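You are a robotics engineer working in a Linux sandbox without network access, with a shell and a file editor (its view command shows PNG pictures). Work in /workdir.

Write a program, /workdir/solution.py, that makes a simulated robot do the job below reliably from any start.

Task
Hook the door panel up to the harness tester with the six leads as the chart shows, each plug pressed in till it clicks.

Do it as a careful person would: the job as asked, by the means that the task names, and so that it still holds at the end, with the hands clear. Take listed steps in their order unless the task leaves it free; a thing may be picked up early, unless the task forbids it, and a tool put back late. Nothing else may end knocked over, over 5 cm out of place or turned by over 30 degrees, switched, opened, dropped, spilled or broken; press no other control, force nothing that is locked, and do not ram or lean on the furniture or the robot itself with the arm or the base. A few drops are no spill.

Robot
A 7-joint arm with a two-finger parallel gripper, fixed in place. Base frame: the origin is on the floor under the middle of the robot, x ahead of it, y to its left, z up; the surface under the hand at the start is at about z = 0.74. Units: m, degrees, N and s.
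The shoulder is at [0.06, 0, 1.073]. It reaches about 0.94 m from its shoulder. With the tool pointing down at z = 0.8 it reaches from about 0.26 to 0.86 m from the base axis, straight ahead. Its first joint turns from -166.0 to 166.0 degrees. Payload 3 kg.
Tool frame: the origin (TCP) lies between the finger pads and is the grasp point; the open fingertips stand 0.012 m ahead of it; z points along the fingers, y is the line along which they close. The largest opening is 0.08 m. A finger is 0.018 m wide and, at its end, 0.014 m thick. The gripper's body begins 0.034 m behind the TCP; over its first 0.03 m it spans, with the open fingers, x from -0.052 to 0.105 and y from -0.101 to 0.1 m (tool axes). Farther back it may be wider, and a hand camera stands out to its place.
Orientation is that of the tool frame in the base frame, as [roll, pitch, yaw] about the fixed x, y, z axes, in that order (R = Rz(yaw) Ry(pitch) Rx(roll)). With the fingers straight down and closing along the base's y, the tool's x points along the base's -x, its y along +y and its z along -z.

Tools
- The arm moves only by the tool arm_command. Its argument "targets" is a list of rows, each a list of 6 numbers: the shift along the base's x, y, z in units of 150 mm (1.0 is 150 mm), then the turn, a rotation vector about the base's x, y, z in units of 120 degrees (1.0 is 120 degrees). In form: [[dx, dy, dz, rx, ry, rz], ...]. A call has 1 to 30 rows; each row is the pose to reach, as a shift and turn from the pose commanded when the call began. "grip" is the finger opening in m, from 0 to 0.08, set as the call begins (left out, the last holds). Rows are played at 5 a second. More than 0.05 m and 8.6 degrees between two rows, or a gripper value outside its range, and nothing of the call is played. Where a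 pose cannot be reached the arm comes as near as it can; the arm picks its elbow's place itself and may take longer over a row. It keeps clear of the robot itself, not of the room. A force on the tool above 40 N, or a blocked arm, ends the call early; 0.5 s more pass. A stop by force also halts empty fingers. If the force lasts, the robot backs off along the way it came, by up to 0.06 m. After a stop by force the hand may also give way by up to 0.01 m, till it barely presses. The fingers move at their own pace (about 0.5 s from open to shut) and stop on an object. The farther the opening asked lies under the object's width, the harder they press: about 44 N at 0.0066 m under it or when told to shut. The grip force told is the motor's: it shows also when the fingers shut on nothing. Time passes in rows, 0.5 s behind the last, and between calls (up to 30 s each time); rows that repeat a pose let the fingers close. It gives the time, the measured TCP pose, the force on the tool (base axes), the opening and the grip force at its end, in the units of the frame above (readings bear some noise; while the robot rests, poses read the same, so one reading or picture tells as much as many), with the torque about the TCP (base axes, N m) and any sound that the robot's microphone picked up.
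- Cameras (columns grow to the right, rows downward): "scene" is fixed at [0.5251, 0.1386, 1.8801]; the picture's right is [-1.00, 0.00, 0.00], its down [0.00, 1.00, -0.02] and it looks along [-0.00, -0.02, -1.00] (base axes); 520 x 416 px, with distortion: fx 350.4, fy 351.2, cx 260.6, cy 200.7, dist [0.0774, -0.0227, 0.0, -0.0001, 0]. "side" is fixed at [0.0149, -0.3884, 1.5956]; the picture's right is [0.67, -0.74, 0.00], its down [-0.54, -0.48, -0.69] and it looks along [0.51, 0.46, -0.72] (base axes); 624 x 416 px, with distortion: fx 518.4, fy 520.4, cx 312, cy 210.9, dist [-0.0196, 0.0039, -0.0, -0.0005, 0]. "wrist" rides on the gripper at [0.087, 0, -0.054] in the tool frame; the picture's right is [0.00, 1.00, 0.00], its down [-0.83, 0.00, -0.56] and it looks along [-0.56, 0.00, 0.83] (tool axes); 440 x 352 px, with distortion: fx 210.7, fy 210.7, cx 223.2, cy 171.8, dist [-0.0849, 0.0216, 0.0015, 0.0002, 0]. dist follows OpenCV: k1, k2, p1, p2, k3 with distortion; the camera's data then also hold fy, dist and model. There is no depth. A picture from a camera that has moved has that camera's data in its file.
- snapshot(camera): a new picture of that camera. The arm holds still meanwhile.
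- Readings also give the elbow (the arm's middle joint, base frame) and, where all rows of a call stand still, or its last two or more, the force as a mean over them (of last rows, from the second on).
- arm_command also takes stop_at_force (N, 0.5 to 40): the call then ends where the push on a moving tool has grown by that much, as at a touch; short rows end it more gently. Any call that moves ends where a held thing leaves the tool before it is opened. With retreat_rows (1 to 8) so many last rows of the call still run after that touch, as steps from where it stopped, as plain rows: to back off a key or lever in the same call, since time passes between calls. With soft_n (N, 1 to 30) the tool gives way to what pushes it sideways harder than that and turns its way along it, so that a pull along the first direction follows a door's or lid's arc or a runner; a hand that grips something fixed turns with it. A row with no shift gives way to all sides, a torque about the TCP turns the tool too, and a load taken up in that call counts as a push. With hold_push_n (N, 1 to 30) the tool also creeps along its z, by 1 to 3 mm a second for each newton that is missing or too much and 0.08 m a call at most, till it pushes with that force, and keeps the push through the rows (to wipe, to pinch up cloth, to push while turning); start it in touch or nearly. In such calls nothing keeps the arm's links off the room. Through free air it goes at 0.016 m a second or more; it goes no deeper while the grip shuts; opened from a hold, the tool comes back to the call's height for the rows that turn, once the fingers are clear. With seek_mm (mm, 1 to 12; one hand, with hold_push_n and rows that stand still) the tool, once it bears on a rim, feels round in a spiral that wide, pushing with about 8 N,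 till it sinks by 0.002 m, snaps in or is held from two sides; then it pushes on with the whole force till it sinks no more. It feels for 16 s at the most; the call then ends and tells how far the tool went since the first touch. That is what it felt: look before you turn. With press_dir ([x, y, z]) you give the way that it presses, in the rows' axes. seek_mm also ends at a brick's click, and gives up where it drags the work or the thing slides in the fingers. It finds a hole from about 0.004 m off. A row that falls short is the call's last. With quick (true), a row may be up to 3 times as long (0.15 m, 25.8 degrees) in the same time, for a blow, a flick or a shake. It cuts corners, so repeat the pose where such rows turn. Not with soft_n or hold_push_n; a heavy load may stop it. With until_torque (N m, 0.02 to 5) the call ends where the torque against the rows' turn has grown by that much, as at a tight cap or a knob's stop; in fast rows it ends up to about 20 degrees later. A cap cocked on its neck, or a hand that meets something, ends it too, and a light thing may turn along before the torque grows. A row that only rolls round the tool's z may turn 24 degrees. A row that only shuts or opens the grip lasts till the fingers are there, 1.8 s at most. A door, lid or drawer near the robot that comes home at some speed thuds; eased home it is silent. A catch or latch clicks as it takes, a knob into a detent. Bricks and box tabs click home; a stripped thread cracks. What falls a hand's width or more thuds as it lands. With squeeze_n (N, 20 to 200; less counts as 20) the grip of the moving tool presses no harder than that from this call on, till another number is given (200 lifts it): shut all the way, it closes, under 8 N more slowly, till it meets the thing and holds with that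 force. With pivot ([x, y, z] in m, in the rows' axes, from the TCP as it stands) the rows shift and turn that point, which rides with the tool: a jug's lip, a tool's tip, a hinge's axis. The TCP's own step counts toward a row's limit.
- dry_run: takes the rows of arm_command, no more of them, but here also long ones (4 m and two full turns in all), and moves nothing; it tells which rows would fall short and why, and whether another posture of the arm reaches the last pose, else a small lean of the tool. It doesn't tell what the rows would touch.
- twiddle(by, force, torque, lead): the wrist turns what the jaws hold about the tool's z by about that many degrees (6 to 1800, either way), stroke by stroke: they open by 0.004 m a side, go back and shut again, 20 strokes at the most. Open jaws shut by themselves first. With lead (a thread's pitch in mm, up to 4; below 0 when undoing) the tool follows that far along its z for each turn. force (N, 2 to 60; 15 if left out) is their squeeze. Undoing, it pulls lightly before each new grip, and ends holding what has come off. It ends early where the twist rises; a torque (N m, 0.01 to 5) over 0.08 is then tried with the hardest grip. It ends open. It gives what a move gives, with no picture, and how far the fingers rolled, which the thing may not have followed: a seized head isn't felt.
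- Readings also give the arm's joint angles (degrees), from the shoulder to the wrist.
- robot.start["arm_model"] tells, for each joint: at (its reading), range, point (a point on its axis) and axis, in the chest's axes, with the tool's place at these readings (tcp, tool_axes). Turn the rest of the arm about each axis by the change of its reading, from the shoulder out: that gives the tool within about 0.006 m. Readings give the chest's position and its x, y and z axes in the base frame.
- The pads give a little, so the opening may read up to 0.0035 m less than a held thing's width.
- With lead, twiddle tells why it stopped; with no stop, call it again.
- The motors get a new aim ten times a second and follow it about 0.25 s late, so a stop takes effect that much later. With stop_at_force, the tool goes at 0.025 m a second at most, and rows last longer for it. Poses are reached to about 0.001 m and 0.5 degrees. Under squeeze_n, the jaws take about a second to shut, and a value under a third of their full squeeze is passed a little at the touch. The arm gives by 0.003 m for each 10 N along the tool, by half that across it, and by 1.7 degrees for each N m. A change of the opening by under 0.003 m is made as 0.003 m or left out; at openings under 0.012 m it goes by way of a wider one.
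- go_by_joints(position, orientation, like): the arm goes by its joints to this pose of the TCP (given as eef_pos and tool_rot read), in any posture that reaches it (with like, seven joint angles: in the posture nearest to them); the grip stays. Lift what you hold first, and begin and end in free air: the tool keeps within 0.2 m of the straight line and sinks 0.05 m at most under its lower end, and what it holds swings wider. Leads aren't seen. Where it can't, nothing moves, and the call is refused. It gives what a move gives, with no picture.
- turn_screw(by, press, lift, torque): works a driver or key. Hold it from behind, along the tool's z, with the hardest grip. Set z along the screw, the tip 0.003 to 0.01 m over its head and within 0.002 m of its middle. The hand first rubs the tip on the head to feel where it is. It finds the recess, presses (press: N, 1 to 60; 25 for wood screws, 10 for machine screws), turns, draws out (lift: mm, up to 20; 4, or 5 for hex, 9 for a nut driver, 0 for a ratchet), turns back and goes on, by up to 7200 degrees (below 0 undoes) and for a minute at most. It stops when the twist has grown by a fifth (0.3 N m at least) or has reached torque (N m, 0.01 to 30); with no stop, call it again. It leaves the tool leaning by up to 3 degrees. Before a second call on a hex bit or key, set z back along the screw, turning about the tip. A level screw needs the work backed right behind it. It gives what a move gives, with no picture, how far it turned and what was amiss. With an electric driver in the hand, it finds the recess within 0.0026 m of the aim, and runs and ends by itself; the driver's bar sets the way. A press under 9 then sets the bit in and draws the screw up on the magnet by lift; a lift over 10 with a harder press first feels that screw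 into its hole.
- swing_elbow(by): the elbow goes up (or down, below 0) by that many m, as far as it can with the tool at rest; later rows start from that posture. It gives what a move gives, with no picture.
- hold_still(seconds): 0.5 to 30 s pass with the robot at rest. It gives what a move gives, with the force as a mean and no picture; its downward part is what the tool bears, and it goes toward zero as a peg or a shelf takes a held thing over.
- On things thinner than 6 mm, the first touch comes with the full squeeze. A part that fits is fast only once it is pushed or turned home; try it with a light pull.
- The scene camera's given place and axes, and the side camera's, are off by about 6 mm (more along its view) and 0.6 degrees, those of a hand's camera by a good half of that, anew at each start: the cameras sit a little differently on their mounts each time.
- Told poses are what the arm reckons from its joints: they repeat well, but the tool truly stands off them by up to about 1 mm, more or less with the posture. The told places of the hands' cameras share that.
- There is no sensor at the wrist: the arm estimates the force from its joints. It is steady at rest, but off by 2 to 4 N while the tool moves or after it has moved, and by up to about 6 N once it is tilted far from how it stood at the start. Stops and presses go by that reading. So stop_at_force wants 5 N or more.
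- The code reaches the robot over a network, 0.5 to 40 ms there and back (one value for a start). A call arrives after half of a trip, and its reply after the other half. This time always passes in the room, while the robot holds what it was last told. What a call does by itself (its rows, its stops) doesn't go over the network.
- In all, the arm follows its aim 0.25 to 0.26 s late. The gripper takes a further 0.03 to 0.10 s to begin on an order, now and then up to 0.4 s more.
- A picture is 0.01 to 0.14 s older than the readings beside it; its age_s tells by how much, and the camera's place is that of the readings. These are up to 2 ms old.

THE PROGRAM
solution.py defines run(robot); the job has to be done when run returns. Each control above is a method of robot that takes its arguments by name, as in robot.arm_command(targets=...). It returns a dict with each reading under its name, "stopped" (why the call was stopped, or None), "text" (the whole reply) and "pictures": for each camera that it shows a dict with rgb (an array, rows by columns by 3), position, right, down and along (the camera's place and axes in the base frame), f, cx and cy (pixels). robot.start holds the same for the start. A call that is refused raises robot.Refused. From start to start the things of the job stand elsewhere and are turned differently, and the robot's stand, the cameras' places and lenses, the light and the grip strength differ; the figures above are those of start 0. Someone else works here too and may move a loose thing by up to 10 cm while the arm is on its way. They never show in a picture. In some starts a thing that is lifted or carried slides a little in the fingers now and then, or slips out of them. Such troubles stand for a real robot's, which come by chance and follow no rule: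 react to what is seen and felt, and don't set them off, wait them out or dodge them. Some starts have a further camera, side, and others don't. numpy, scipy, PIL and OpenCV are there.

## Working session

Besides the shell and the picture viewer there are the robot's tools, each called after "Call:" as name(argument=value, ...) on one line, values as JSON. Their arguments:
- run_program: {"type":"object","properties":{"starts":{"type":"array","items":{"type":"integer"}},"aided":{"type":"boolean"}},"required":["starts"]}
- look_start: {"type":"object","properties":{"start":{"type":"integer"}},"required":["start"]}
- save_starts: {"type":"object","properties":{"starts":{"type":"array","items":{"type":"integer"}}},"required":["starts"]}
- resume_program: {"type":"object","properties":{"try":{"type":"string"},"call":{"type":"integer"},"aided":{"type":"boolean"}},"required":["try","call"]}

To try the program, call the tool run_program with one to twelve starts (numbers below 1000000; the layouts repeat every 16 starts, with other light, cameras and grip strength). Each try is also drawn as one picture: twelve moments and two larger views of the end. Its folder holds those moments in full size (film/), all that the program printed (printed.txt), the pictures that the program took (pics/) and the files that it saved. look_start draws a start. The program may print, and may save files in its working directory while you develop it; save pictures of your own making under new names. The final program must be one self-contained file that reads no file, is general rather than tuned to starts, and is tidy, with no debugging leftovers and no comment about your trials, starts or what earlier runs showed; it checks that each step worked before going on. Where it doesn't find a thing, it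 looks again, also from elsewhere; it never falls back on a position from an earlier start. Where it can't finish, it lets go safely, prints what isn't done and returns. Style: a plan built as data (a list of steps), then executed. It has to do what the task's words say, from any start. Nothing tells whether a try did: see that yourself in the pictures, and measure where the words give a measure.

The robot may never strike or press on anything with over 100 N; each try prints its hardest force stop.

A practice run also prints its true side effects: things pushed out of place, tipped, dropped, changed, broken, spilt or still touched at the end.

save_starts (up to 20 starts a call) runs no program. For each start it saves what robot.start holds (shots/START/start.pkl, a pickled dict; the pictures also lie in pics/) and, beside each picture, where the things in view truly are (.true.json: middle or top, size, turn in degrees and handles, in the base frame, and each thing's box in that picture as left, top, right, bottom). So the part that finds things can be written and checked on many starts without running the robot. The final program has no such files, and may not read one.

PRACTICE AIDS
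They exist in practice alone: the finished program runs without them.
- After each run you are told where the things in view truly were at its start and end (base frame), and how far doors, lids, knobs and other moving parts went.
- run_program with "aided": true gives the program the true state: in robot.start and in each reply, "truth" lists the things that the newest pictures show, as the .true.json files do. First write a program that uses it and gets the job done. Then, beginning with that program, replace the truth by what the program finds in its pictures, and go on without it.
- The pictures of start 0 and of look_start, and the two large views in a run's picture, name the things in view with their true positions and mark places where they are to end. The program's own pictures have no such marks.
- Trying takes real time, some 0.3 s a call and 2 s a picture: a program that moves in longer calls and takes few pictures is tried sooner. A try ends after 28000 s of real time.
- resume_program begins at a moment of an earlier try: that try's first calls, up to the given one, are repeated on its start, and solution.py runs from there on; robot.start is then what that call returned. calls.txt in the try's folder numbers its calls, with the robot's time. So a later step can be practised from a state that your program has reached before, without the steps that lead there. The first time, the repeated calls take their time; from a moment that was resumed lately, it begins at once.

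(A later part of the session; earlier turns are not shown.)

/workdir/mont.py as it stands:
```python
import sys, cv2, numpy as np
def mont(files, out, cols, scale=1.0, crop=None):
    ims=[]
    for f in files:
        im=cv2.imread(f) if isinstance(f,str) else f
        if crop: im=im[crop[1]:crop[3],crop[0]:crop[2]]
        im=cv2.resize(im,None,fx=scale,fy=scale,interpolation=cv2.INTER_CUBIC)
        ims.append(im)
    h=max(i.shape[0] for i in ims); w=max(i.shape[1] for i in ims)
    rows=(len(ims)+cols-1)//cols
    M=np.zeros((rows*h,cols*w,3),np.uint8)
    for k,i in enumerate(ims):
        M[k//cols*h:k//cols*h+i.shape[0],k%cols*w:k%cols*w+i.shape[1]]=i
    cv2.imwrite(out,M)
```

```bash
cd /workdir; cat > lib0.py <<'E'
import numpy as np, cv2, pickle, time
from scipy.spatial.transform import Rotation as Rot
def rot_of(r): return Rot.from_euler('xyz', r['tool_rot'], degrees=True).as_matrix()
def Rz(d): return Rot.from_euler('z', d, degrees=True).as_matrix()
def Ry(d): return Rot.from_euler('y', d, degrees=True).as_matrix()
def Rx(d): return Rot.from_euler('x', d, degrees=True).as_matrix()
DOWN=np.diag([-1.,1,-1])
class Arm:
    def __init__(s, robot):
        s.r=robot; s.last=robot.start; s.n=0; s.shots=[]
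    @property
    def p(s): return np.array(s.last['eef_pos'],float)
    @property
    def R(s): return rot_of(s.last)
    def rows(s,p,R,step=0.045,ang=8.0,hold=0):
        d=np.array(p)-s.p; w=Rot.from_matrix(R@s.R.T).as_rotvec(degrees=True)
        n=max(1,int(np.ceil(max(np.linalg.norm(d)/step,np.linalg.norm(w)/ang))))
        rows=[list(d*k/n/0.15)+list(w*k/n/120) for k in range(1,n+1)]
        return rows+[rows[-1]]*hold
    def move(s,p,R=None,step=0.045,ang=8.0,hold=0,**kw):
        R=s.R if R is None else R
        while True:
            rows=s.rows(p,R,step,ang,hold)
            s.last=s.r.arm_command(targets=[[float(x) for x in r] for r in rows[:30]],**kw)
            if len(rows)<=30 or s.last['stopped']: break
        return s.last
    def snap(s,cam='wrist'):
        r=s.r.snapshot(camera=cam); s.shots.append((cam,r)); return r
    def save(s): pickle.dump(s.shots,open('shots.pkl','wb'))
E
cat lib0.py > solution.py; cat >> solution.py <<'E'
def run(robot):
    a=Arm(robot)
    t=time.time()
    def view(target,dist,yaw,pitch):
        R=Rz(yaw)@Ry(pitch)@DOWN
        along=R@np.array([-0.56,0,0.83]); cam=np.array(target)-along*dist
        r=a.move(cam-R@np.array([0.087,0,-0.054]),R)
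        print(r['text']); print(list(r.keys()), list(r['pictures'].keys()))
        r=a.snap(); print(r['text']);print(list(r.keys()),time.time()-t)
    view([0.55,0.13,0.78],0.33,0,30)
    view([0.55,0.13,0.78],0.22,0,20)
    view([0.6,0.13,0.80],0.15,0,0)
    view([0.52,0.13,0.78],0.15,0,20)
    view([0.5,0.42,0.75],0.3,0,20)
    view([0.43,0.42,0.75],0.13,0,0)
    view([0.43,0.42,0.75],0.13,90,0)
    view([0.43,0.42,0.75],0.13,90,-20)
    a.save()
E
```

```text
(no output)
```

Call:
run_program(starts=[0], aided=true)

```text
start 0: the program ran to its end; ended at 13 s after 16 calls; force stops 0; side effects: none; picture: runs/002_start0/film.png
truly, at the start (base frame, m): red lead middle [0.434, 0.527, 0.745]; red plug middle [0.411, 0.418, 0.747], turned 69.0 degrees; red plug middle [0.451, 0.417, 0.747], turned -1.0 degrees; green lead middle [0.494, 0.555, 0.744]; green plug middle [0.529, 0.455, 0.747], turned -42.0 degrees; green plug middle [0.566, 0.462, 0.747], turned 117.0 degrees; white lead middle [0.645, 0.486, 0.743]; white plug middle [0.603, 0.382, 0.747], turned -175.0 degrees; white plug middle [0.642, 0.374, 0.747], turned -60.0 degrees; yellow lead middle [0.483, -0.266, 0.743]; yellow plug middle [0.46, -0.156, 0.747], turned 95.0 degrees; yellow plug middle [0.5, -0.155, 0.747], turned -156.0 degrees; orange lead middle [0.439, -0.184, 0.744]; orange plug middle [0.439, -0.072, 0.747], turned 70.0 degrees; orange plug middle [0.478, -0.083, 0.747], turned 105.0 degrees; blue lead middle [0.723, -0.231, 0.743]
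truly, at the end (base frame, m): red lead middle [0.434, 0.527, 0.745]; red plug middle [0.411, 0.418, 0.747], turned 69.0 degrees; red plug middle [0.451, 0.417, 0.747], turned -1.0 degrees; green lead middle [0.494, 0.555, 0.744]; green plug middle [0.529, 0.455, 0.747], turned -42.0 degrees; green plug middle [0.566, 0.462, 0.747], turned 117.0 degrees; white lead middle [0.645, 0.486, 0.743]; white plug middle [0.603, 0.382, 0.747], turned -175.0 degrees; white plug middle [0.642, 0.374, 0.747], turned -60.0 degrees; yellow lead middle [0.483, -0.266, 0.743]; yellow plug middle [0.46, -0.156, 0.747], turned 95.0 degrees; yellow plug middle [0.5, -0.155, 0.747], turned -156.0 degrees; orange lead middle [0.439, -0.184, 0.744]; orange plug middle [0.439, -0.072, 0.747], turned 70.0 degrees; orange plug middle [0.478, -0.083, 0.747], turned 105.0 degrees; blue lead middle [0.723, -0.231, 0.743]
stopped', 'text', 'clock', 'eef_pos', 'tool_rot', 'contact_force', 'torque', 'opening', 'finger_force', 'joint angles', 'elbow', "joints allow a turn about the tool's z of", 'chest position', 'chest axes', 'truth', 'pictures'] []
taken
['stopped', 'text', 'taken', 'truth', 'pictures'] 6.066709995269775
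clock: 8.9
eef_pos: [0.4446, 0.4199, 0.8045]
tool_rot: [179.6, 0.2, 179.9]
contact_force: [-0.3, -0.1, 1.0]
torque: [0.15, -0.04, 0.12]
opening: 0.08
finger_force: 0.0
joint angles: [55.4, 29.2, -7.4, 122.7, 7.9, 28.1, 42.1]
elbow: [0.1971, 0.1801, 1.3091]
joints allow a turn about the tool's z of: [110.0, -290.0]
chest position: [0.0001, 0.0001, 1.0729]
chest axes: [[1.0, 0.0, 0.0], [0.0, 1.0, 0.0], [0.0, 0.0, 1.0]]
['stopped', 'text', 'clock', 'eef_pos', 'tool_rot', 'contact_force', 'torque', 'opening', 'finger_force', 'joint angles', 'elbow', "joints allow a turn about the tool's z of", 'chest position', 'chest axes', 'truth', 'pictures'] []
taken
['stopped', 'text', 'taken', 'truth', 'pictures'] 7.143482208251953
clock: 11.9
eef_pos: [0.4295, 0.4334, 0.8037]
tool_rot: [-179.7, -0.1, -89.8]
contact_force: [0.2, 0.6, 0.0]
torque: [0.04, -0.05, -0.04]
opening: 0.08
finger_force: 0.0
joint angles: [39.6, 29.6, 9.4, 122.3, -10.3, 28.7, -33.4]
elbow: [0.2259, 0.155, 1.308]
joints allow a turn about the tool's z of: [200.0, -210.0]
chest position: [0.0001, 0.0001, 1.0729]
chest axes: [[1.0, 0.0, 0.0], [0.0, 1.0, 0.0001], [0.0, -0.0001, 1.0]]
['stopped', 'text', 'clock', 'eef_pos', 'tool_rot', 'contact_force', 'torque', 'opening', 'finger_force', 'joint angles', 'elbow', "joints allow a turn about the tool's z of", 'chest position', 'chest axes', 'truth', 'pictures'] []
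taken
['stopped', 'text', 'taken', 'truth', 'pictures'] 9.234591722488403
clock: 13.0
eef_pos: [0.4293, 0.4162, 0.8054]
tool_rot: [180.0, 20.1, -90.3]
contact_force: [-0.2, 1.9, -0.5]
torque: [-0.04, -0.04, 0.0]
opening: 0.08
finger_force: 0.1
joint angles: [14.9, 30.9, 30.2, 134.0, 3.5, 5.4, -53.4]
elbow: [0.2651, 0.098, 1.308]
joints allow a turn about the tool's z of: [220.0, -210.0]
chest position: [-0.0, 0.0002, 1.0729]
chest axes: [[1.0, 0.0, 0.0001], [0.0, 1.0, 0.0], [-0.0001, 0.0, 1.0]]
['stopped', 'text', 'clock', 'eef_pos', 'tool_rot', 'contact_force', 'torque', 'opening', 'finger_force', 'joint angles', 'elbow', "joints allow a turn about the tool's z of", 'chest position', 'chest axes', 'truth', 'pictures'] []
taken
['stopped', 'text', 'taken', 'truth', 'pictures'] 10.367623805999756
```

```bash
cd /workdir; ls -R runs/002_start0 | head -60; cat runs/002_start0/calls.txt; head -50 runs/002_start0/printed.txt; python3 -c "
from mont import *
import glob
f=sorted(glob.glob('runs/002_start0/pics/*wrist.png'))
print(f)
mont(f[-8:-4],'v/a.png',2,2)
mont(f[-4:],'v/b.png',2,2)
"
```

```text
runs/002_start0:
calls.txt
film
film.png
pics
printed.txt
shots.pkl
solution.py

runs/002_start0/film:
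00_0s.png
01_0s.png
02_5s.png
03_5s.png
04_5s.png
05_5s.png
06_12s.png
07_12s.png
08_12s.png
09_12s.png
10_13s.png
11_13s.png

runs/002_start0/pics:
000_scene.json
000_scene.png
000_side.json
000_side.png
000_wrist.json
000_wrist.png
002_wrist.json
002_wrist.png
004_wrist.json
004_wrist.png
006_wrist.json
006_wrist.png
009_wrist.json
009_wrist.png
011_wrist.json
011_wrist.png
013_wrist.json
013_wrist.png
016_wrist.json
016_wrist.png
018_wrist.json
018_wrist.png
1 1.9 s arm_command
2 2.0 s snapshot
3 3.1 s arm_command
4 3.1 s snapshot
5 4.3 s arm_command
6 4.3 s snapshot
7 5.4 s arm_command
8 5.4 s snapshot
9 7.6 s arm_command
10 7.6 s snapshot
11 8.9 s arm_command
12 8.9 s snapshot
13 11.9 s arm_command
14 11.9 s snapshot
15 13.0 s arm_command
16 13.0 s snapshot
clock: 1.9
eef_pos: [0.5752, 0.1292, 1.02]
tool_rot: [179.5, -29.9, -179.5]
contact_force: [1.0, 0.7, -0.1]
torque: [0.07, 0.2, -0.05]
opening: 0.08
finger_force: 0.0
joint angles: [27.4, 18.8, -17.7, 99.5, 10.4, 92.3, 6.3]
elbow: [0.2279, 0.059, 1.3471]
joints allow a turn about the tool's z of: [150.0, -220.0]
chest position: [0.0002, 0.0003, 1.0729]
chest axes: [[1.0, 0.0, -0.0001], [0.0, 1.0, 0.0], [0.0001, 0.0, 1.0]]
['stopped', 'text', 'clock', 'eef_pos', 'tool_rot', 'contact_force', 'torque', 'opening', 'finger_force', 'joint angles', 'elbow', "joints allow a turn about the tool's z of", 'chest position', 'chest axes', 'truth', 'pictures'] []
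taken
['stopped', 'text', 'taken', 'truth', 'pictures'] 1.5493254661560059
clock: 3.1
eef_pos: [0.5604, 0.1306, 0.9127]
tool_rot: [-179.8, -20.2, 179.6]
contact_force: [0.2, 1.5, -1.7]
torque: [-0.15, 0.03, 0.16]
opening: 0.08
finger_force: 0.1
joint angles: [28.9, 18.2, -16.5, 117.3, 10.2, 65.4, 6.8]
elbow: [0.2241, 0.0641, 1.348]
joints allow a turn about the tool's z of: [140.0, -220.0]
chest position: [0.0001, 0.0002, 1.0729]
chest axes: [[1.0, 0.0, 0.0], [0.0, 1.0, 0.0], [0.0, 0.0, 1.0]]
['stopped', 'text', 'clock', 'eef_pos', 'tool_rot', 'contact_force', 'torque', 'opening', 'finger_force', 'joint angles', 'elbow', "joints allow a turn about the tool's z of", 'chest position', 'chest axes', 'truth', 'pictures'] []
taken
['stopped', 'text', 'taken', 'truth', 'pictures'] 2.4730799198150635
clock: 4.3
eef_pos: [0.6029, 0.1305, 0.8711]
tool_rot: [-179.8, -0.1, -179.9]
contact_force: [0.5, 0.4, 0.3]
torque: [-0.04, 0.03, 0.05]
opening: 0.08
finger_force: 0.1
joint angles: [32.2, 20.3, -18.4, 125.4, 10.5, 35.8, 6.2]
elbow: [0.2292, 0.075, 1.342]
joints allow a turn about the tool's z of: [140.0, -260.0]
chest position: [0.0001, 0.0002, 1.0729]
chest axes: [[1.0, 0.0, 0.0], [0.0, 1.0, 0.0], [0.0, 0.0, 1.0]]
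['stopped', 'text', 'clock', 'eef_pos', 'tool_rot', 'contact_force', 'torque', 'opening', 'finger_force', 'joint angles', 'elbow', "joints allow a turn about the tool's z of", 'chest position', 'chest axes', 'truth', 'pictures'] []
taken
['stopped', 'text', 'taken', 'truth', 'pictures'] 3.461784839630127
clock: 5.4
eef_pos: [0.5461, 0.1298, 0.8449]
tool_rot: [-179.8, -19.7, 179.6]
contact_force: [-0.1, 0.4, -0.9]
torque: [0.0, 0.02, -0.04]
['runs/002_start0/pics/000_wrist.png', 'runs/002_start0/pics/002_wrist.png', 'runs/002_start0/pics/004_wrist.png', 'runs/002_start0/pics/006_wrist.png', 'runs/002_start0/pics/009_wrist.png', 'runs/002_start0/pics/011_wrist.png', 'runs/002_start0/pics/013_wrist.png', 'runs/002_start0/pics/016_wrist.png', 'runs/002_start0/pics/018_wrist.png']
```

View /workdir/v/a.png

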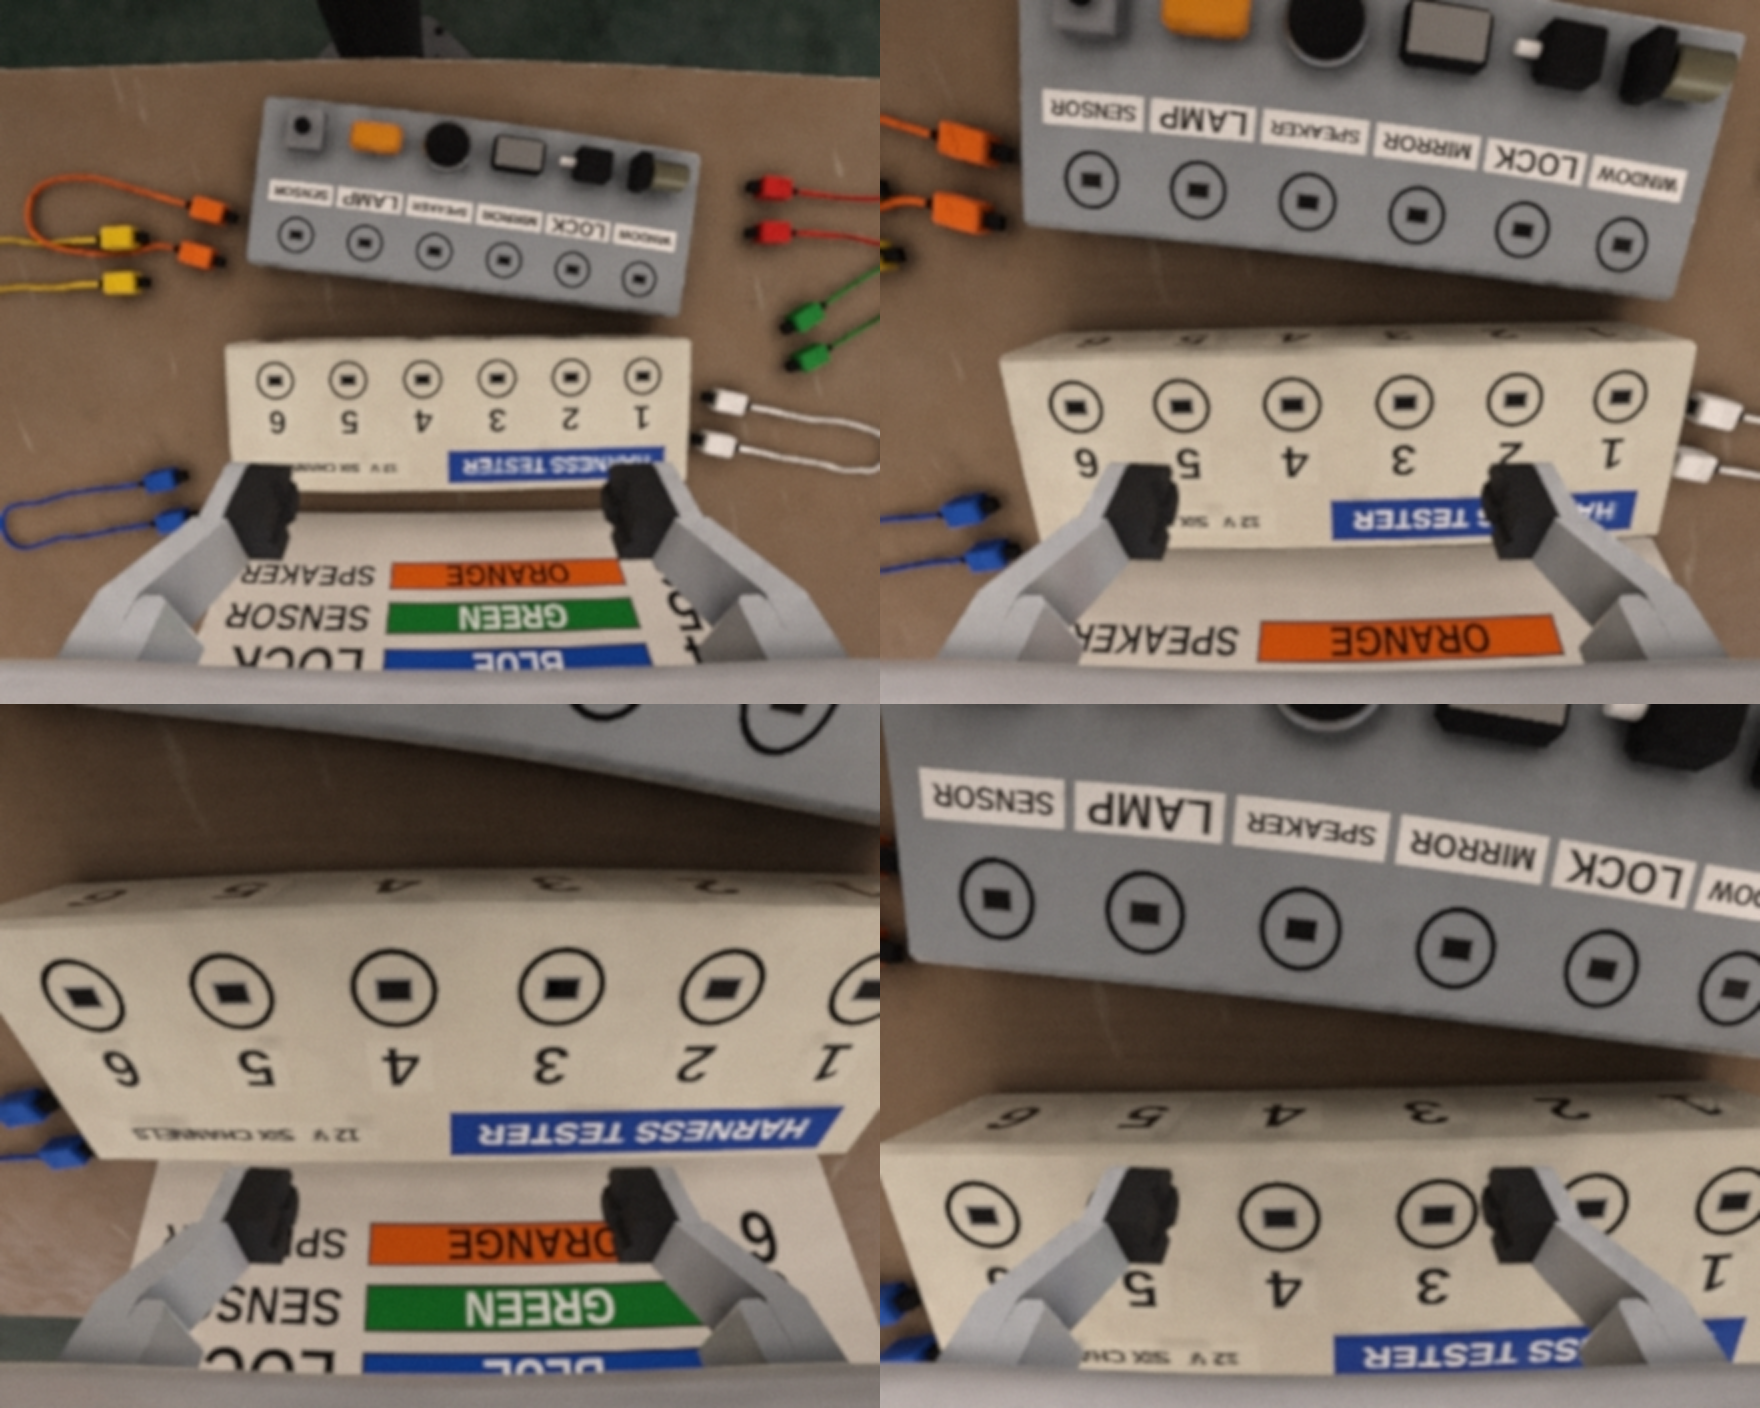

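View /workdir/v/b.png

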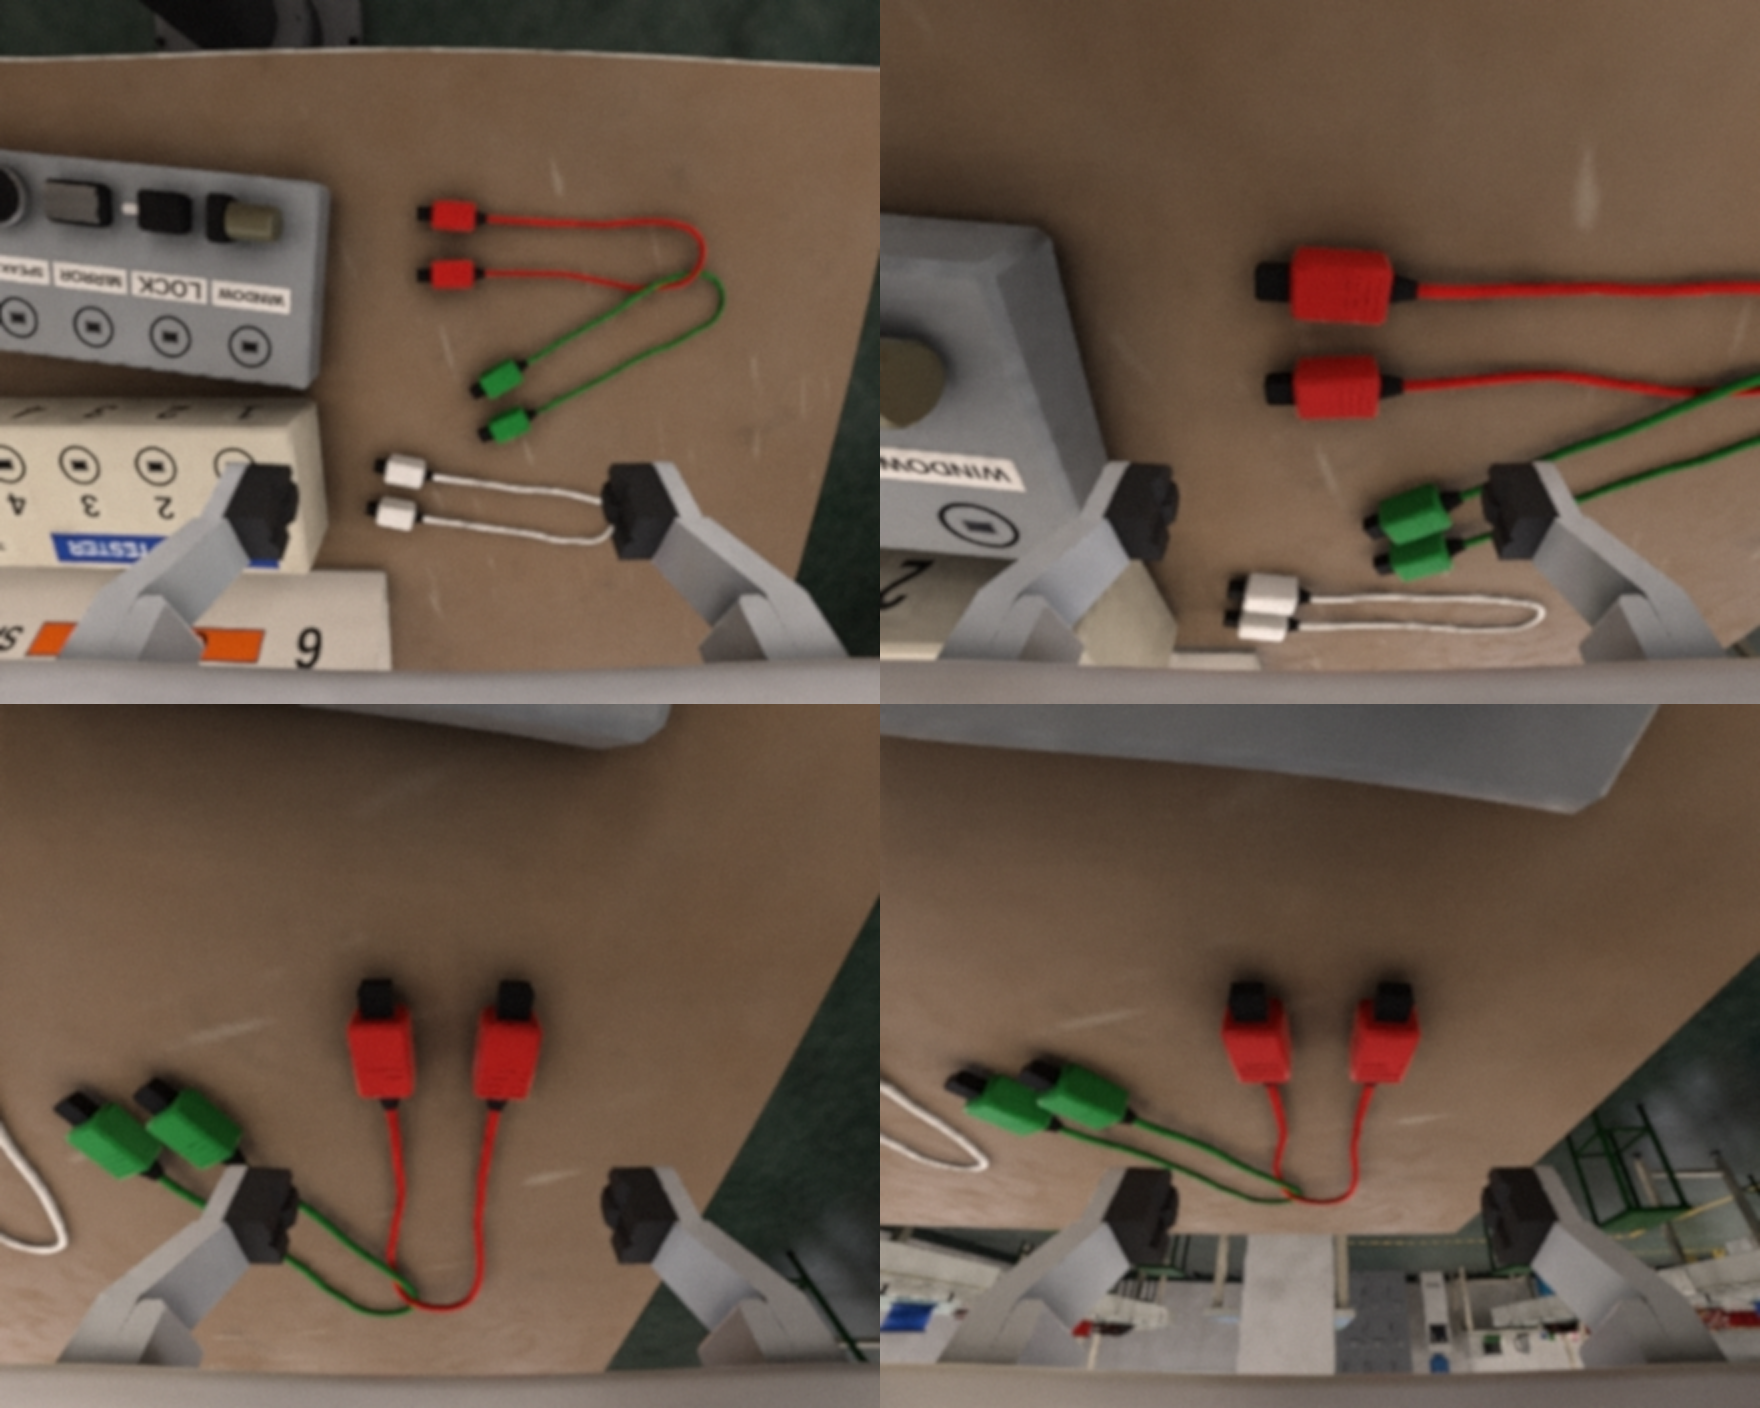

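```bash
cd /workdir; cat lib0.py > solution.py; cat >> solution.py <<'E'
def run(robot):
    a=Arm(robot)
    a.move([0.5,-0.1,1.05],DOWN,grip=0.02)
    for yaw,pitch in [(0,0),(0,-30),(0,-40),(0,-50),(0,-60),(0,-70),(0,15),(0,25),(0,35),(0,45),(0,60)]:
        # pitch<0: fingers point away from the robot, camera below
        R=Rz(yaw)@Ry(pitch)@DOWN
        P=np.array([0.66 if pitch<=0 else 0.54,-0.37,0.84])
        a.move(P+[0,0,0.03],None)
        a.move(P+[0,0,0.03],R)
        a.move(P,R,hold=2)
        r=a.move(P-[0,0,0.11],R,step=0.004,stop_at_force=6)
        print(pitch,r['eef_pos'],r['tool_rot'],r['contact_force'],r['torque'],r['stopped'],r['joint angles'])
        if pitch in(-50,45): a.snap('side')
    print(r['text'])
    a.move(P+[0,0,0.1],R)
E
cat > geo.py <<'E'
import numpy as np, cv2, pickle, json
def K(c): return np.array([[c['f'],0,c['cx']],[0,c.get('fy',c['f']),c['cy']],[0,0,1.]])
def Rc(c):
    M=np.array([c['right'],c['down'],c['along']],float); u,s,v=np.linalg.svd(M); return u@v
def ray(c,uv):
    n=cv2.undistortPointsIter(np.array(uv,float).reshape(-1,1,2),K(c),np.array(c['dist'],float),None,None,(3,30,1e-9)).reshape(-1,2)
    d=np.c_[n,np.ones(len(n))]@Rc(c); return d/np.linalg.norm(d,axis=1,keepdims=True)
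def onz(c,uv,z):
    d=ray(c,uv); p=np.array(c['position']); return p+d*((z-p[2])/d[:,2])[:,None]
def proj(c,P):
    q=(np.array(P,float).reshape(-1,3)-c['position'])@Rc(c).T
    return cv2.projectPoints(q,np.zeros(3),np.zeros(3),K(c),np.array(c['dist'],float))[0].reshape(-1,2)
def tri(obs):
    A=np.zeros((3,3));b=np.zeros(3)
    for c,uv in obs:
        d=ray(c,uv)[0]; M=np.eye(3)-np.outer(d,d); A+=M;b+=M@np.array(c['position'])
    return np.linalg.solve(A,b)
E
python3 - <<'E'
from geo import *
S=[r['pictures']['wrist'] for c,r in pickle.load(open('runs/002_start0/shots.pkl','rb'))]
def T(*o): return tri([(S[i],((x%880)/2-0.25,(y%704)/2-0.25)) for i,x,y in o]).round(4)
print('T6',T((0,275,381),(1,1076,407),(2,82,997),(3,983,1216)))
print('T4',T((0,422,379),(1,1292,405),(2,394,990),(3,1279,1218)))
print('T2',T((0,571,377),(1,1515,400),(2,722,989)))
print('T1',T((0,643,376),(1,1620,397),(3,1742,1202)))
print('P6',T((0,296,235),(1,1091,180),(3,997,900)))
print('P4',T((0,434,251),(1,1308,202),(3,1300,930)))
print('P1',T((0,639,279),(1,1622,245),(3,1735,989),(4,250,347)))
E
```

```text
T6 [0.5791 0.0021 0.7981]
T4 [0.5767 0.1129 0.7997]
T2 [0.5753 0.2231 0.7996]
T1 [0.5734 0.2784 0.8007]
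P6 [0.466  0.0102 0.771 ]
P4 [0.4801 0.1212 0.7814]
P1 [0.4992 0.2879 0.7701]
```

Call:
run_program(starts=[0], aided=true)

```text
start 0: the program ran to its end; ended at 94 s after 48 calls; force stops 0; side effects: none; picture: runs/003_start0/film.png
truly, at the start (base frame, m): red lead middle [0.434, 0.527, 0.745]; red plug middle [0.411, 0.418, 0.747], turned 69.0 degrees; red plug middle [0.451, 0.417, 0.747], turned -1.0 degrees; green lead middle [0.494, 0.555, 0.744]; green plug middle [0.529, 0.455, 0.747], turned -42.0 degrees; green plug middle [0.566, 0.462, 0.747], turned 117.0 degrees; white lead middle [0.645, 0.486, 0.743]; white plug middle [0.603, 0.382, 0.747], turned -175.0 degrees; white plug middle [0.642, 0.374, 0.747], turned -60.0 degrees; yellow lead middle [0.483, -0.266, 0.743]; yellow plug middle [0.46, -0.156, 0.747], turned 95.0 degrees; yellow plug middle [0.5, -0.155, 0.747], turned -156.0 degrees; orange lead middle [0.439, -0.184, 0.744]; orange plug middle [0.439, -0.072, 0.747], turned 70.0 degrees; orange plug middle [0.478, -0.083, 0.747], turned 105.0 degrees; blue lead middle [0.723, -0.231, 0.743]
truly, at the end (base frame, m): red lead middle [0.434, 0.527, 0.745]; red plug middle [0.411, 0.418, 0.747], turned 69.0 degrees; red plug middle [0.451, 0.417, 0.747], turned -1.0 degrees; green lead middle [0.494, 0.555, 0.744]; green plug middle [0.529, 0.455, 0.747], turned -42.0 degrees; green plug middle [0.566, 0.462, 0.747], turned 117.0 degrees; white lead middle [0.645, 0.486, 0.743]; white plug middle [0.603, 0.382, 0.747], turned -175.0 degrees; white plug middle [0.642, 0.374, 0.747], turned -60.0 degrees; yellow lead middle [0.483, -0.266, 0.743]; yellow plug middle [0.46, -0.156, 0.747], turned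 95.0 degrees; yellow plug middle [0.5, -0.155, 0.747], turned -156.0 degrees; orange lead middle [0.439, -0.184, 0.744]; orange plug middle [0.439, -0.072, 0.747], turned 70.0 degrees; orange plug middle [0.478, -0.083, 0.747], turned 105.0 degrees; blue lead middle [0.723, -0.231, 0.743]
06, 0.11, 0.02] stopped in row 12: the force on the tool changed by as much as was asked; the commanded pose now lies on the row's line, as far along as the tool got [-36.3, 44.1, 1.3, 102.2, 121.5, 35.6, -147.6]
-70 [0.6599, -0.3702, 0.8186] [179.7, 69.5, 179.4] [-0.3, 0.9, 3.1] [0.0, 0.11, 0.1] stopped in row 8: the force on the tool changed by as much as was asked; the commanded pose now lies on the row's line, as far along as the tool got [-38.0, 42.7, 0.8, 105.7, 128.6, 46.1, -154.4]
15 [0.5404, -0.3706, 0.7548] [179.9, -15.0, -179.7] [-1.2, 0.9, -0.1] [0.01, -0.13, 0.08] stopped in row 24: the force on the tool changed by as much as was asked; the commanded pose now lies on the row's line, as far along as the tool got [-10.9, 48.3, -26.9, 101.2, 16.1, 48.2, -44.3]
25 [0.5412, -0.3705, 0.7554] [179.9, -24.9, 179.8] [-0.6, 1.2, 1.5] [0.03, -0.06, -0.02] stopped in row 24: the force on the tool changed by as much as was asked; the commanded pose now lies on the row's line, as far along as the tool got [-9.9, 53.1, -28.4, 92.5, 10.9, 60.7, -39.3]
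35 [0.5399, -0.3702, 0.7558] [179.9, -35.2, -179.9] [-0.8, 1.8, -0.8] [-0.03, 0.2, -0.01] stopped in row 24: the force on the tool changed by as much as was asked; the commanded pose now lies on the row's line, as far along as the tool got [-9.9, 59.0, -29.1, 82.3, 6.7, 73.8, -36.6]
45 [0.54, -0.37, 0.7554] [180.0, -44.9, -179.9] [-2.1, 1.4, 0.2] [0.04, -0.15, -0.01] stopped in row 24: the force on the tool changed by as much as was asked; the commanded pose now lies on the row's line, as far along as the tool got [-11.1, 66.1, -29.1, 70.3, 3.4, 86.9, -35.1]
60 [0.5412, -0.3705, 0.7632] [-179.9, -59.9, 179.8] [-1.9, 0.1, -0.1] [0.18, -0.05, -0.19] stopped in row 22: the force on the tool changed by as much as was asked; the commanded pose now lies on the row's line, as far along as the tool got [-17.3, 83.4, -28.2, 37.8, -2.2, 113.7, -35.2]
clock: 93.0
eef_pos: [0.5412, -0.3705, 0.7632]
tool_rot: [-179.9, -59.9, 179.8]
contact_force: [-1.9, 0.1, -0.1]
torque: [0.18, -0.05, -0.19]
opening: 0.02
finger_force: 0.1
joint angles: [-17.3, 83.4, -28.2, 37.8, -2.2, 113.7, -35.2]
elbow: [0.3559, -0.1332, 1.0369]
joints allow a turn about the tool's z of: [160.0, -180.0]
chest position: [0.0001, 0.0002, 1.0729]
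chest axes: [[1.0, 0.0, 0.0], [0.0, 1.0, 0.0], [0.0, 0.0, 1.0]]
stopped in row 22: the force on the tool changed by as much as was asked; the commanded pose now lies on the row's line, as far along as the tool got
```

```bash
cd /workdir; cut -c1-100 runs/003_start0/printed.txt | head -12; cat runs/003_start0/calls.txt | head -12; ls runs/003_start0/pics; python3 -c "
from mont import *
import glob
f=sorted(glob.glob('runs/003_start0/pics/*side.png'))
mont(f[-2:],'v/a.png',2,1.5)
"
```

```text
0 [0.66, -0.3703, 0.753] [-180.0, 0.1, 179.6] [-4.3, 3.4, 8.7] [0.04, -0.04, 0.16] stopped in row 24
-30 [0.66, -0.3695, 0.756] [179.9, 30.2, 179.8] [0.0, -0.5, 2.4] [-0.08, 0.07, 0.22] stopped in row 
-40 [0.66, -0.37, 0.7636] [-180.0, 39.5, -179.9] [0.9, 0.7, -0.4] [0.0, -0.07, 0.05] stopped in row 
-50 [0.6595, -0.3697, 0.7812] [179.8, 49.4, 179.8] [0.6, 2.3, 1.0] [-0.05, 0.1, 0.08] stopped in row
-60 [0.6603, -0.37, 0.8005] [-179.9, 59.9, -179.6] [0.8, 1.2, 2.2] [-0.06, 0.11, 0.02] stopped in ro
-70 [0.6599, -0.3702, 0.8186] [179.7, 69.5, 179.4] [-0.3, 0.9, 3.1] [0.0, 0.11, 0.1] stopped in row 
15 [0.5404, -0.3706, 0.7548] [179.9, -15.0, -179.7] [-1.2, 0.9, -0.1] [0.01, -0.13, 0.08] stopped in
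25 [0.5412, -0.3705, 0.7554] [179.9, -24.9, 179.8] [-0.6, 1.2, 1.5] [0.03, -0.06, -0.02] stopped in 
35 [0.5399, -0.3702, 0.7558] [179.9, -35.2, -179.9] [-0.8, 1.8, -0.8] [-0.03, 0.2, -0.01] stopped in
45 [0.54, -0.37, 0.7554] [180.0, -44.9, -179.9] [-2.1, 1.4, 0.2] [0.04, -0.15, -0.01] stopped in row
60 [0.5412, -0.3705, 0.7632] [-179.9, -59.9, 179.8] [-1.9, 0.1, -0.1] [0.18, -0.05, -0.19] stopped i
clock: 93.0
1 2.9 s arm_command
2 5.9 s arm_command
3 7.4 s arm_command
4 8.6 s arm_command
5 13.9 s arm_command
6 15.0 s arm_command
7 16.4 s arm_command
8 17.5 s arm_command
9 22.8 s arm_command
10 23.9 s arm_command
11 24.8 s arm_command
12 25.9 s arm_command
000_scene.json
000_scene.png
000_side.json
000_side.png
000_wrist.json
000_wrist.png
023_side.json
023_side.png
055_side.json
055_side.png
```

View /workdir/runs/003_start0/film.png

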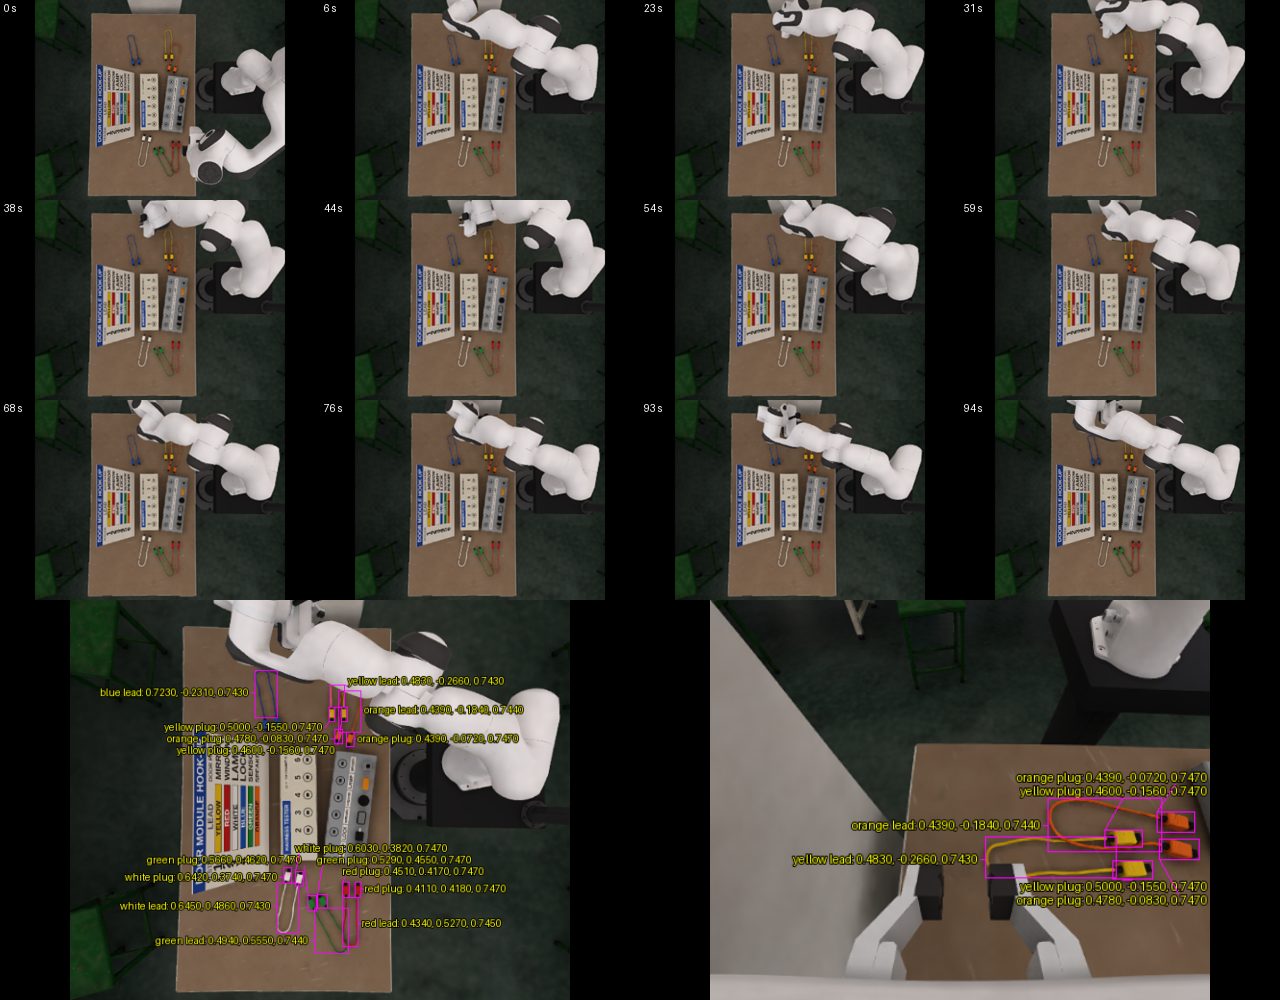

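```bash
cd /workdir; cat lib0.py > solution.py; cat >> solution.py <<'E'
def run(robot):
    a=Arm(robot)
    a.move([0.5,0.1,1.0],DOWN,grip=0.0)
    P6=np.array([0.466,0.0102]);P1=np.array([0.4992,0.2879]); u=(P1-P6)/np.linalg.norm(P1-P6); n=np.array([u[1],-u[0]])
    yaw=np.degrees(np.arctan2(n[1],n[0]))
    def probe(name,xy,R,z0,z1):
        P=np.r_[xy,z0]
        a.move(np.r_[a.p[:2],z0+0.03],None)
        a.move(P+[0,0,0.03],R)
        a.move(P,R,hold=2)
        r=a.move(np.r_[xy,z1],R,step=0.004,stop_at_force=6)
        print(name,r['eef_pos'],r['tool_rot'],r['contact_force'],r['torque'],(r['stopped'] or '')[:20],r['joint angles'])
    R=Rz(yaw)@DOWN
    probe('tester',[0.6,0.14],R,0.83,0.78)
    probe('panel',(P1+P6)/2-n*0.01,R,0.81,0.76)
    for k in range(6):
        probe('comp%d'%(k+1),P1+(P6-P1)*k/5-n*0.065,R,0.83,0.76)
    a.move([0.5,0.15,0.95],R,grip=0.018)
    for ph in (35,45):
        for k in (0,2,5):
            probe('A%d P%d'%(ph,k+1),P1+(P6-P1)*k/5-n*0.008,Rz(yaw)@Ry(-ph)@DOWN,0.84,0.77)
        a.snap('side')
    a.move([0.5,0.15,0.98],R)
    a.move([0.5,0.15,0.98],Rz(-90)@R)
    a.move([0.5,0.15,0.98],Rz(-180)@R)
    for ph in (45,55,60):
        for k in (0,2,5):
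            probe('B%d P%d'%(ph,k+1),P1+(P6-P1)*k/5-n*0.008,Rz(yaw)@Ry(-ph)@Rz(180)@DOWN,0.83,0.77)
        a.snap('side')
    a.move([0.5,0.15,0.95],Rz(-180)@R)
    for ph in (50,55,60,65,70,80):
        probe('table B%d'%ph,[0.63,-0.3],Rz(0)@Ry(-ph)@Rz(180)@DOWN,0.84,0.74)
    a.snap('side')
    a.move(a.p+[0,0,0.1])
E
```

```text
(no output)
```

Call:
run_program(starts=[0])

```text
start 0: the program ran to its end; ended at 230 s after 164 calls; force stops 1, the hardest at 40 N; side effects: none; picture: runs/004_start0/film.png
truly, at the start (base frame, m): red lead middle [0.434, 0.527, 0.745]; red plug middle [0.411, 0.418, 0.747], turned 69.0 degrees; red plug middle [0.451, 0.417, 0.747], turned -1.0 degrees; green lead middle [0.494, 0.555, 0.744]; green plug middle [0.529, 0.455, 0.747], turned -42.0 degrees; green plug middle [0.566, 0.462, 0.747], turned 117.0 degrees; white lead middle [0.645, 0.486, 0.743]; white plug middle [0.603, 0.382, 0.747], turned -175.0 degrees; white plug middle [0.642, 0.374, 0.747], turned -60.0 degrees; yellow lead middle [0.483, -0.266, 0.743]; yellow plug middle [0.46, -0.156, 0.747], turned 95.0 degrees; yellow plug middle [0.5, -0.155, 0.747], turned -156.0 degrees; orange lead middle [0.439, -0.184, 0.744]; orange plug middle [0.439, -0.072, 0.747], turned 70.0 degrees; orange plug middle [0.478, -0.083, 0.747], turned 105.0 degrees; blue lead middle [0.723, -0.231, 0.743]
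truly, at the end (base frame, m): red lead middle [0.434, 0.527, 0.745]; red plug middle [0.411, 0.418, 0.747], turned 69.0 degrees; red plug middle [0.451, 0.417, 0.747], turned -1.0 degrees; green lead middle [0.494, 0.555, 0.744]; green plug middle [0.529, 0.455, 0.747], turned -42.0 degrees; green plug middle [0.566, 0.462, 0.747], turned 117.0 degrees; white lead middle [0.645, 0.486, 0.743]; white plug middle [0.603, 0.382, 0.747], turned -175.0 degrees; white plug middle [0.642, 0.374, 0.747], turned -60.0 degrees; yellow lead middle [0.483, -0.266, 0.743]; yellow plug middle [0.46, -0.156, 0.747], turned 95.0 degrees; yellow plug middle [0.5, -0.155, 0.747], turned -156.0 degrees; orange lead middle [0.439, -0.184, 0.744]; orange plug middle [0.439, -0.072, 0.747], turned 70.0 degrees; orange plug middle [0.478, -0.083, 0.747], turned 105.0 degrees; blue lead middle [0.723, -0.231, 0.743]
.18]  [96.3, 46.7, -57.2, 159.9, 3.2, -32.6, 61.1]
A45 P6 [0.4589, 0.0928, 0.8545] [-174.7, 42.2, 172.3] [0.3, 0.5, 0.2] [0.1, 0.01, 0.09]  [94.2, 38.0, -64.2, 168.8, 3.2, -32.6, 50.2]
B45 P1 [0.4938, 0.2686, 0.7932] [177.8, -39.6, 1.2] [0.4, -0.9, 1.5] [0.05, 0.09, 0.11] stopped in row 28: t [99.3, 54.1, -49.2, 124.2, 144.3, 0.7, 105.3]
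B45 P3 [0.4783, 0.178, 0.7911] [179.6, -44.8, -6.3] [-1.0, -1.2, 0.8] [0.11, -0.12, 0.18] stopped in row 12: t [108.2, 62.6, -57.4, 136.5, 157.9, 10.9, 104.2]
B45 P6 [0.4591, 0.011, 0.7948] [-179.8, -44.7, -6.9] [0.5, 0.1, 1.8] [0.09, -0.07, 0.21] stopped in row 11: t [100.7, 64.1, -62.5, 155.5, 162.7, 36.4, 90.7]
B55 P1 [0.4903, 0.2886, 0.8107] [179.4, -54.9, -6.3] [0.2, -0.3, 2.0] [0.05, 0.09, 0.21] stopped in row 7: th [112.3, 71.1, -58.1, 119.3, 164.4, -5.3, 106.1]
B55 P3 [0.4784, 0.1774, 0.8032] [179.8, -55.1, -6.9] [0.3, -0.4, 1.4] [0.04, 0.12, 0.21] stopped in row 9: th [119.2, 77.8, -59.3, 137.8, 163.8, 11.6, 114.7]
B55 P6 [0.4589, 0.0108, 0.854] [179.6, -54.6, -6.7] [-0.6, -0.3, 1.3] [-0.02, 0.03, 0.14]  [121.7, 87.4, -61.4, 162.4, 163.5, 40.4, 118.4]
B60 P1 [0.4911, 0.2877, 0.8168] [-179.3, -60.0, -7.5] [-1.2, -2.1, 1.9] [0.05, 0.12, 0.25] stopped in row 5: th [116.9, 78.2, -59.8, 120.2, 162.6, -4.9, 115.3]
B60 P3 [0.4789, 0.1767, 0.8282] [-180.0, -59.9, -6.6] [0.6, -0.3, 2.5] [0.0, 0.11, 0.14]  [124.2, 82.4, -61.2, 139.9, 163.9, 11.5, 118.9]
B60 P6 [0.4679, 0.0732, 0.8579] [178.7, -58.7, -6.2] [1.0, -0.1, 2.4] [0.08, 0.3, 0.13]  [125.4, 84.2, -62.9, 155.4, 164.0, 26.7, 118.0]
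table B50 [0.6292, -0.3002, 0.7555] [180.0, -49.9, -0.4] [-1.1, 1.4, 2.7] [-0.01, 0.18, 0.16] stopped in row 23: t [-24.1, 42.9, -5.3, 109.9, 128.9, 30.4, 31.2]
table B55 [0.6298, -0.299, 0.757] [179.8, -54.7, 0.1] [0.8, 1.0, 2.4] [0.03, 0.23, 0.0] stopped in row 23: t [-25.2, 42.7, -5.4, 111.5, 132.7, 36.1, 26.4]
table B60 [0.6306, -0.2998, 0.7629] [-179.9, -59.8, 0.0] [-0.5, -1.0, 1.9] [0.15, 0.09, 0.3] stopped in row 21: t [-26.7, 42.2, -5.3, 113.4, 135.4, 42.3, 22.9]
table B65 [0.6307, -0.2999, 0.7689] [-180.0, -65.0, 0.0] [-0.2, -0.2, 0.9] [0.01, 0.06, 0.18] stopped in row 20: t [-28.2, 42.1, -5.1, 115.2, 137.8, 48.6, 19.6]
table B70 [0.63, -0.3011, 0.7739] [179.8, -69.9, 0.2] [-0.8, -0.1, 2.7] [0.05, 0.18, 0.21] stopped in row 18: t [-29.7, 42.2, -4.8, 116.7, 139.3, 54.7, 17.1]
table B80 [0.63, -0.3003, 0.7842] [-178.1, -80.0, -1.9] [0.1, 0.6, 2.4] [-0.12, 0.29, 0.06] stopped in row 16: t [-32.7, 43.6, -3.7, 118.7, 141.2, 67.3, 13.6]
```

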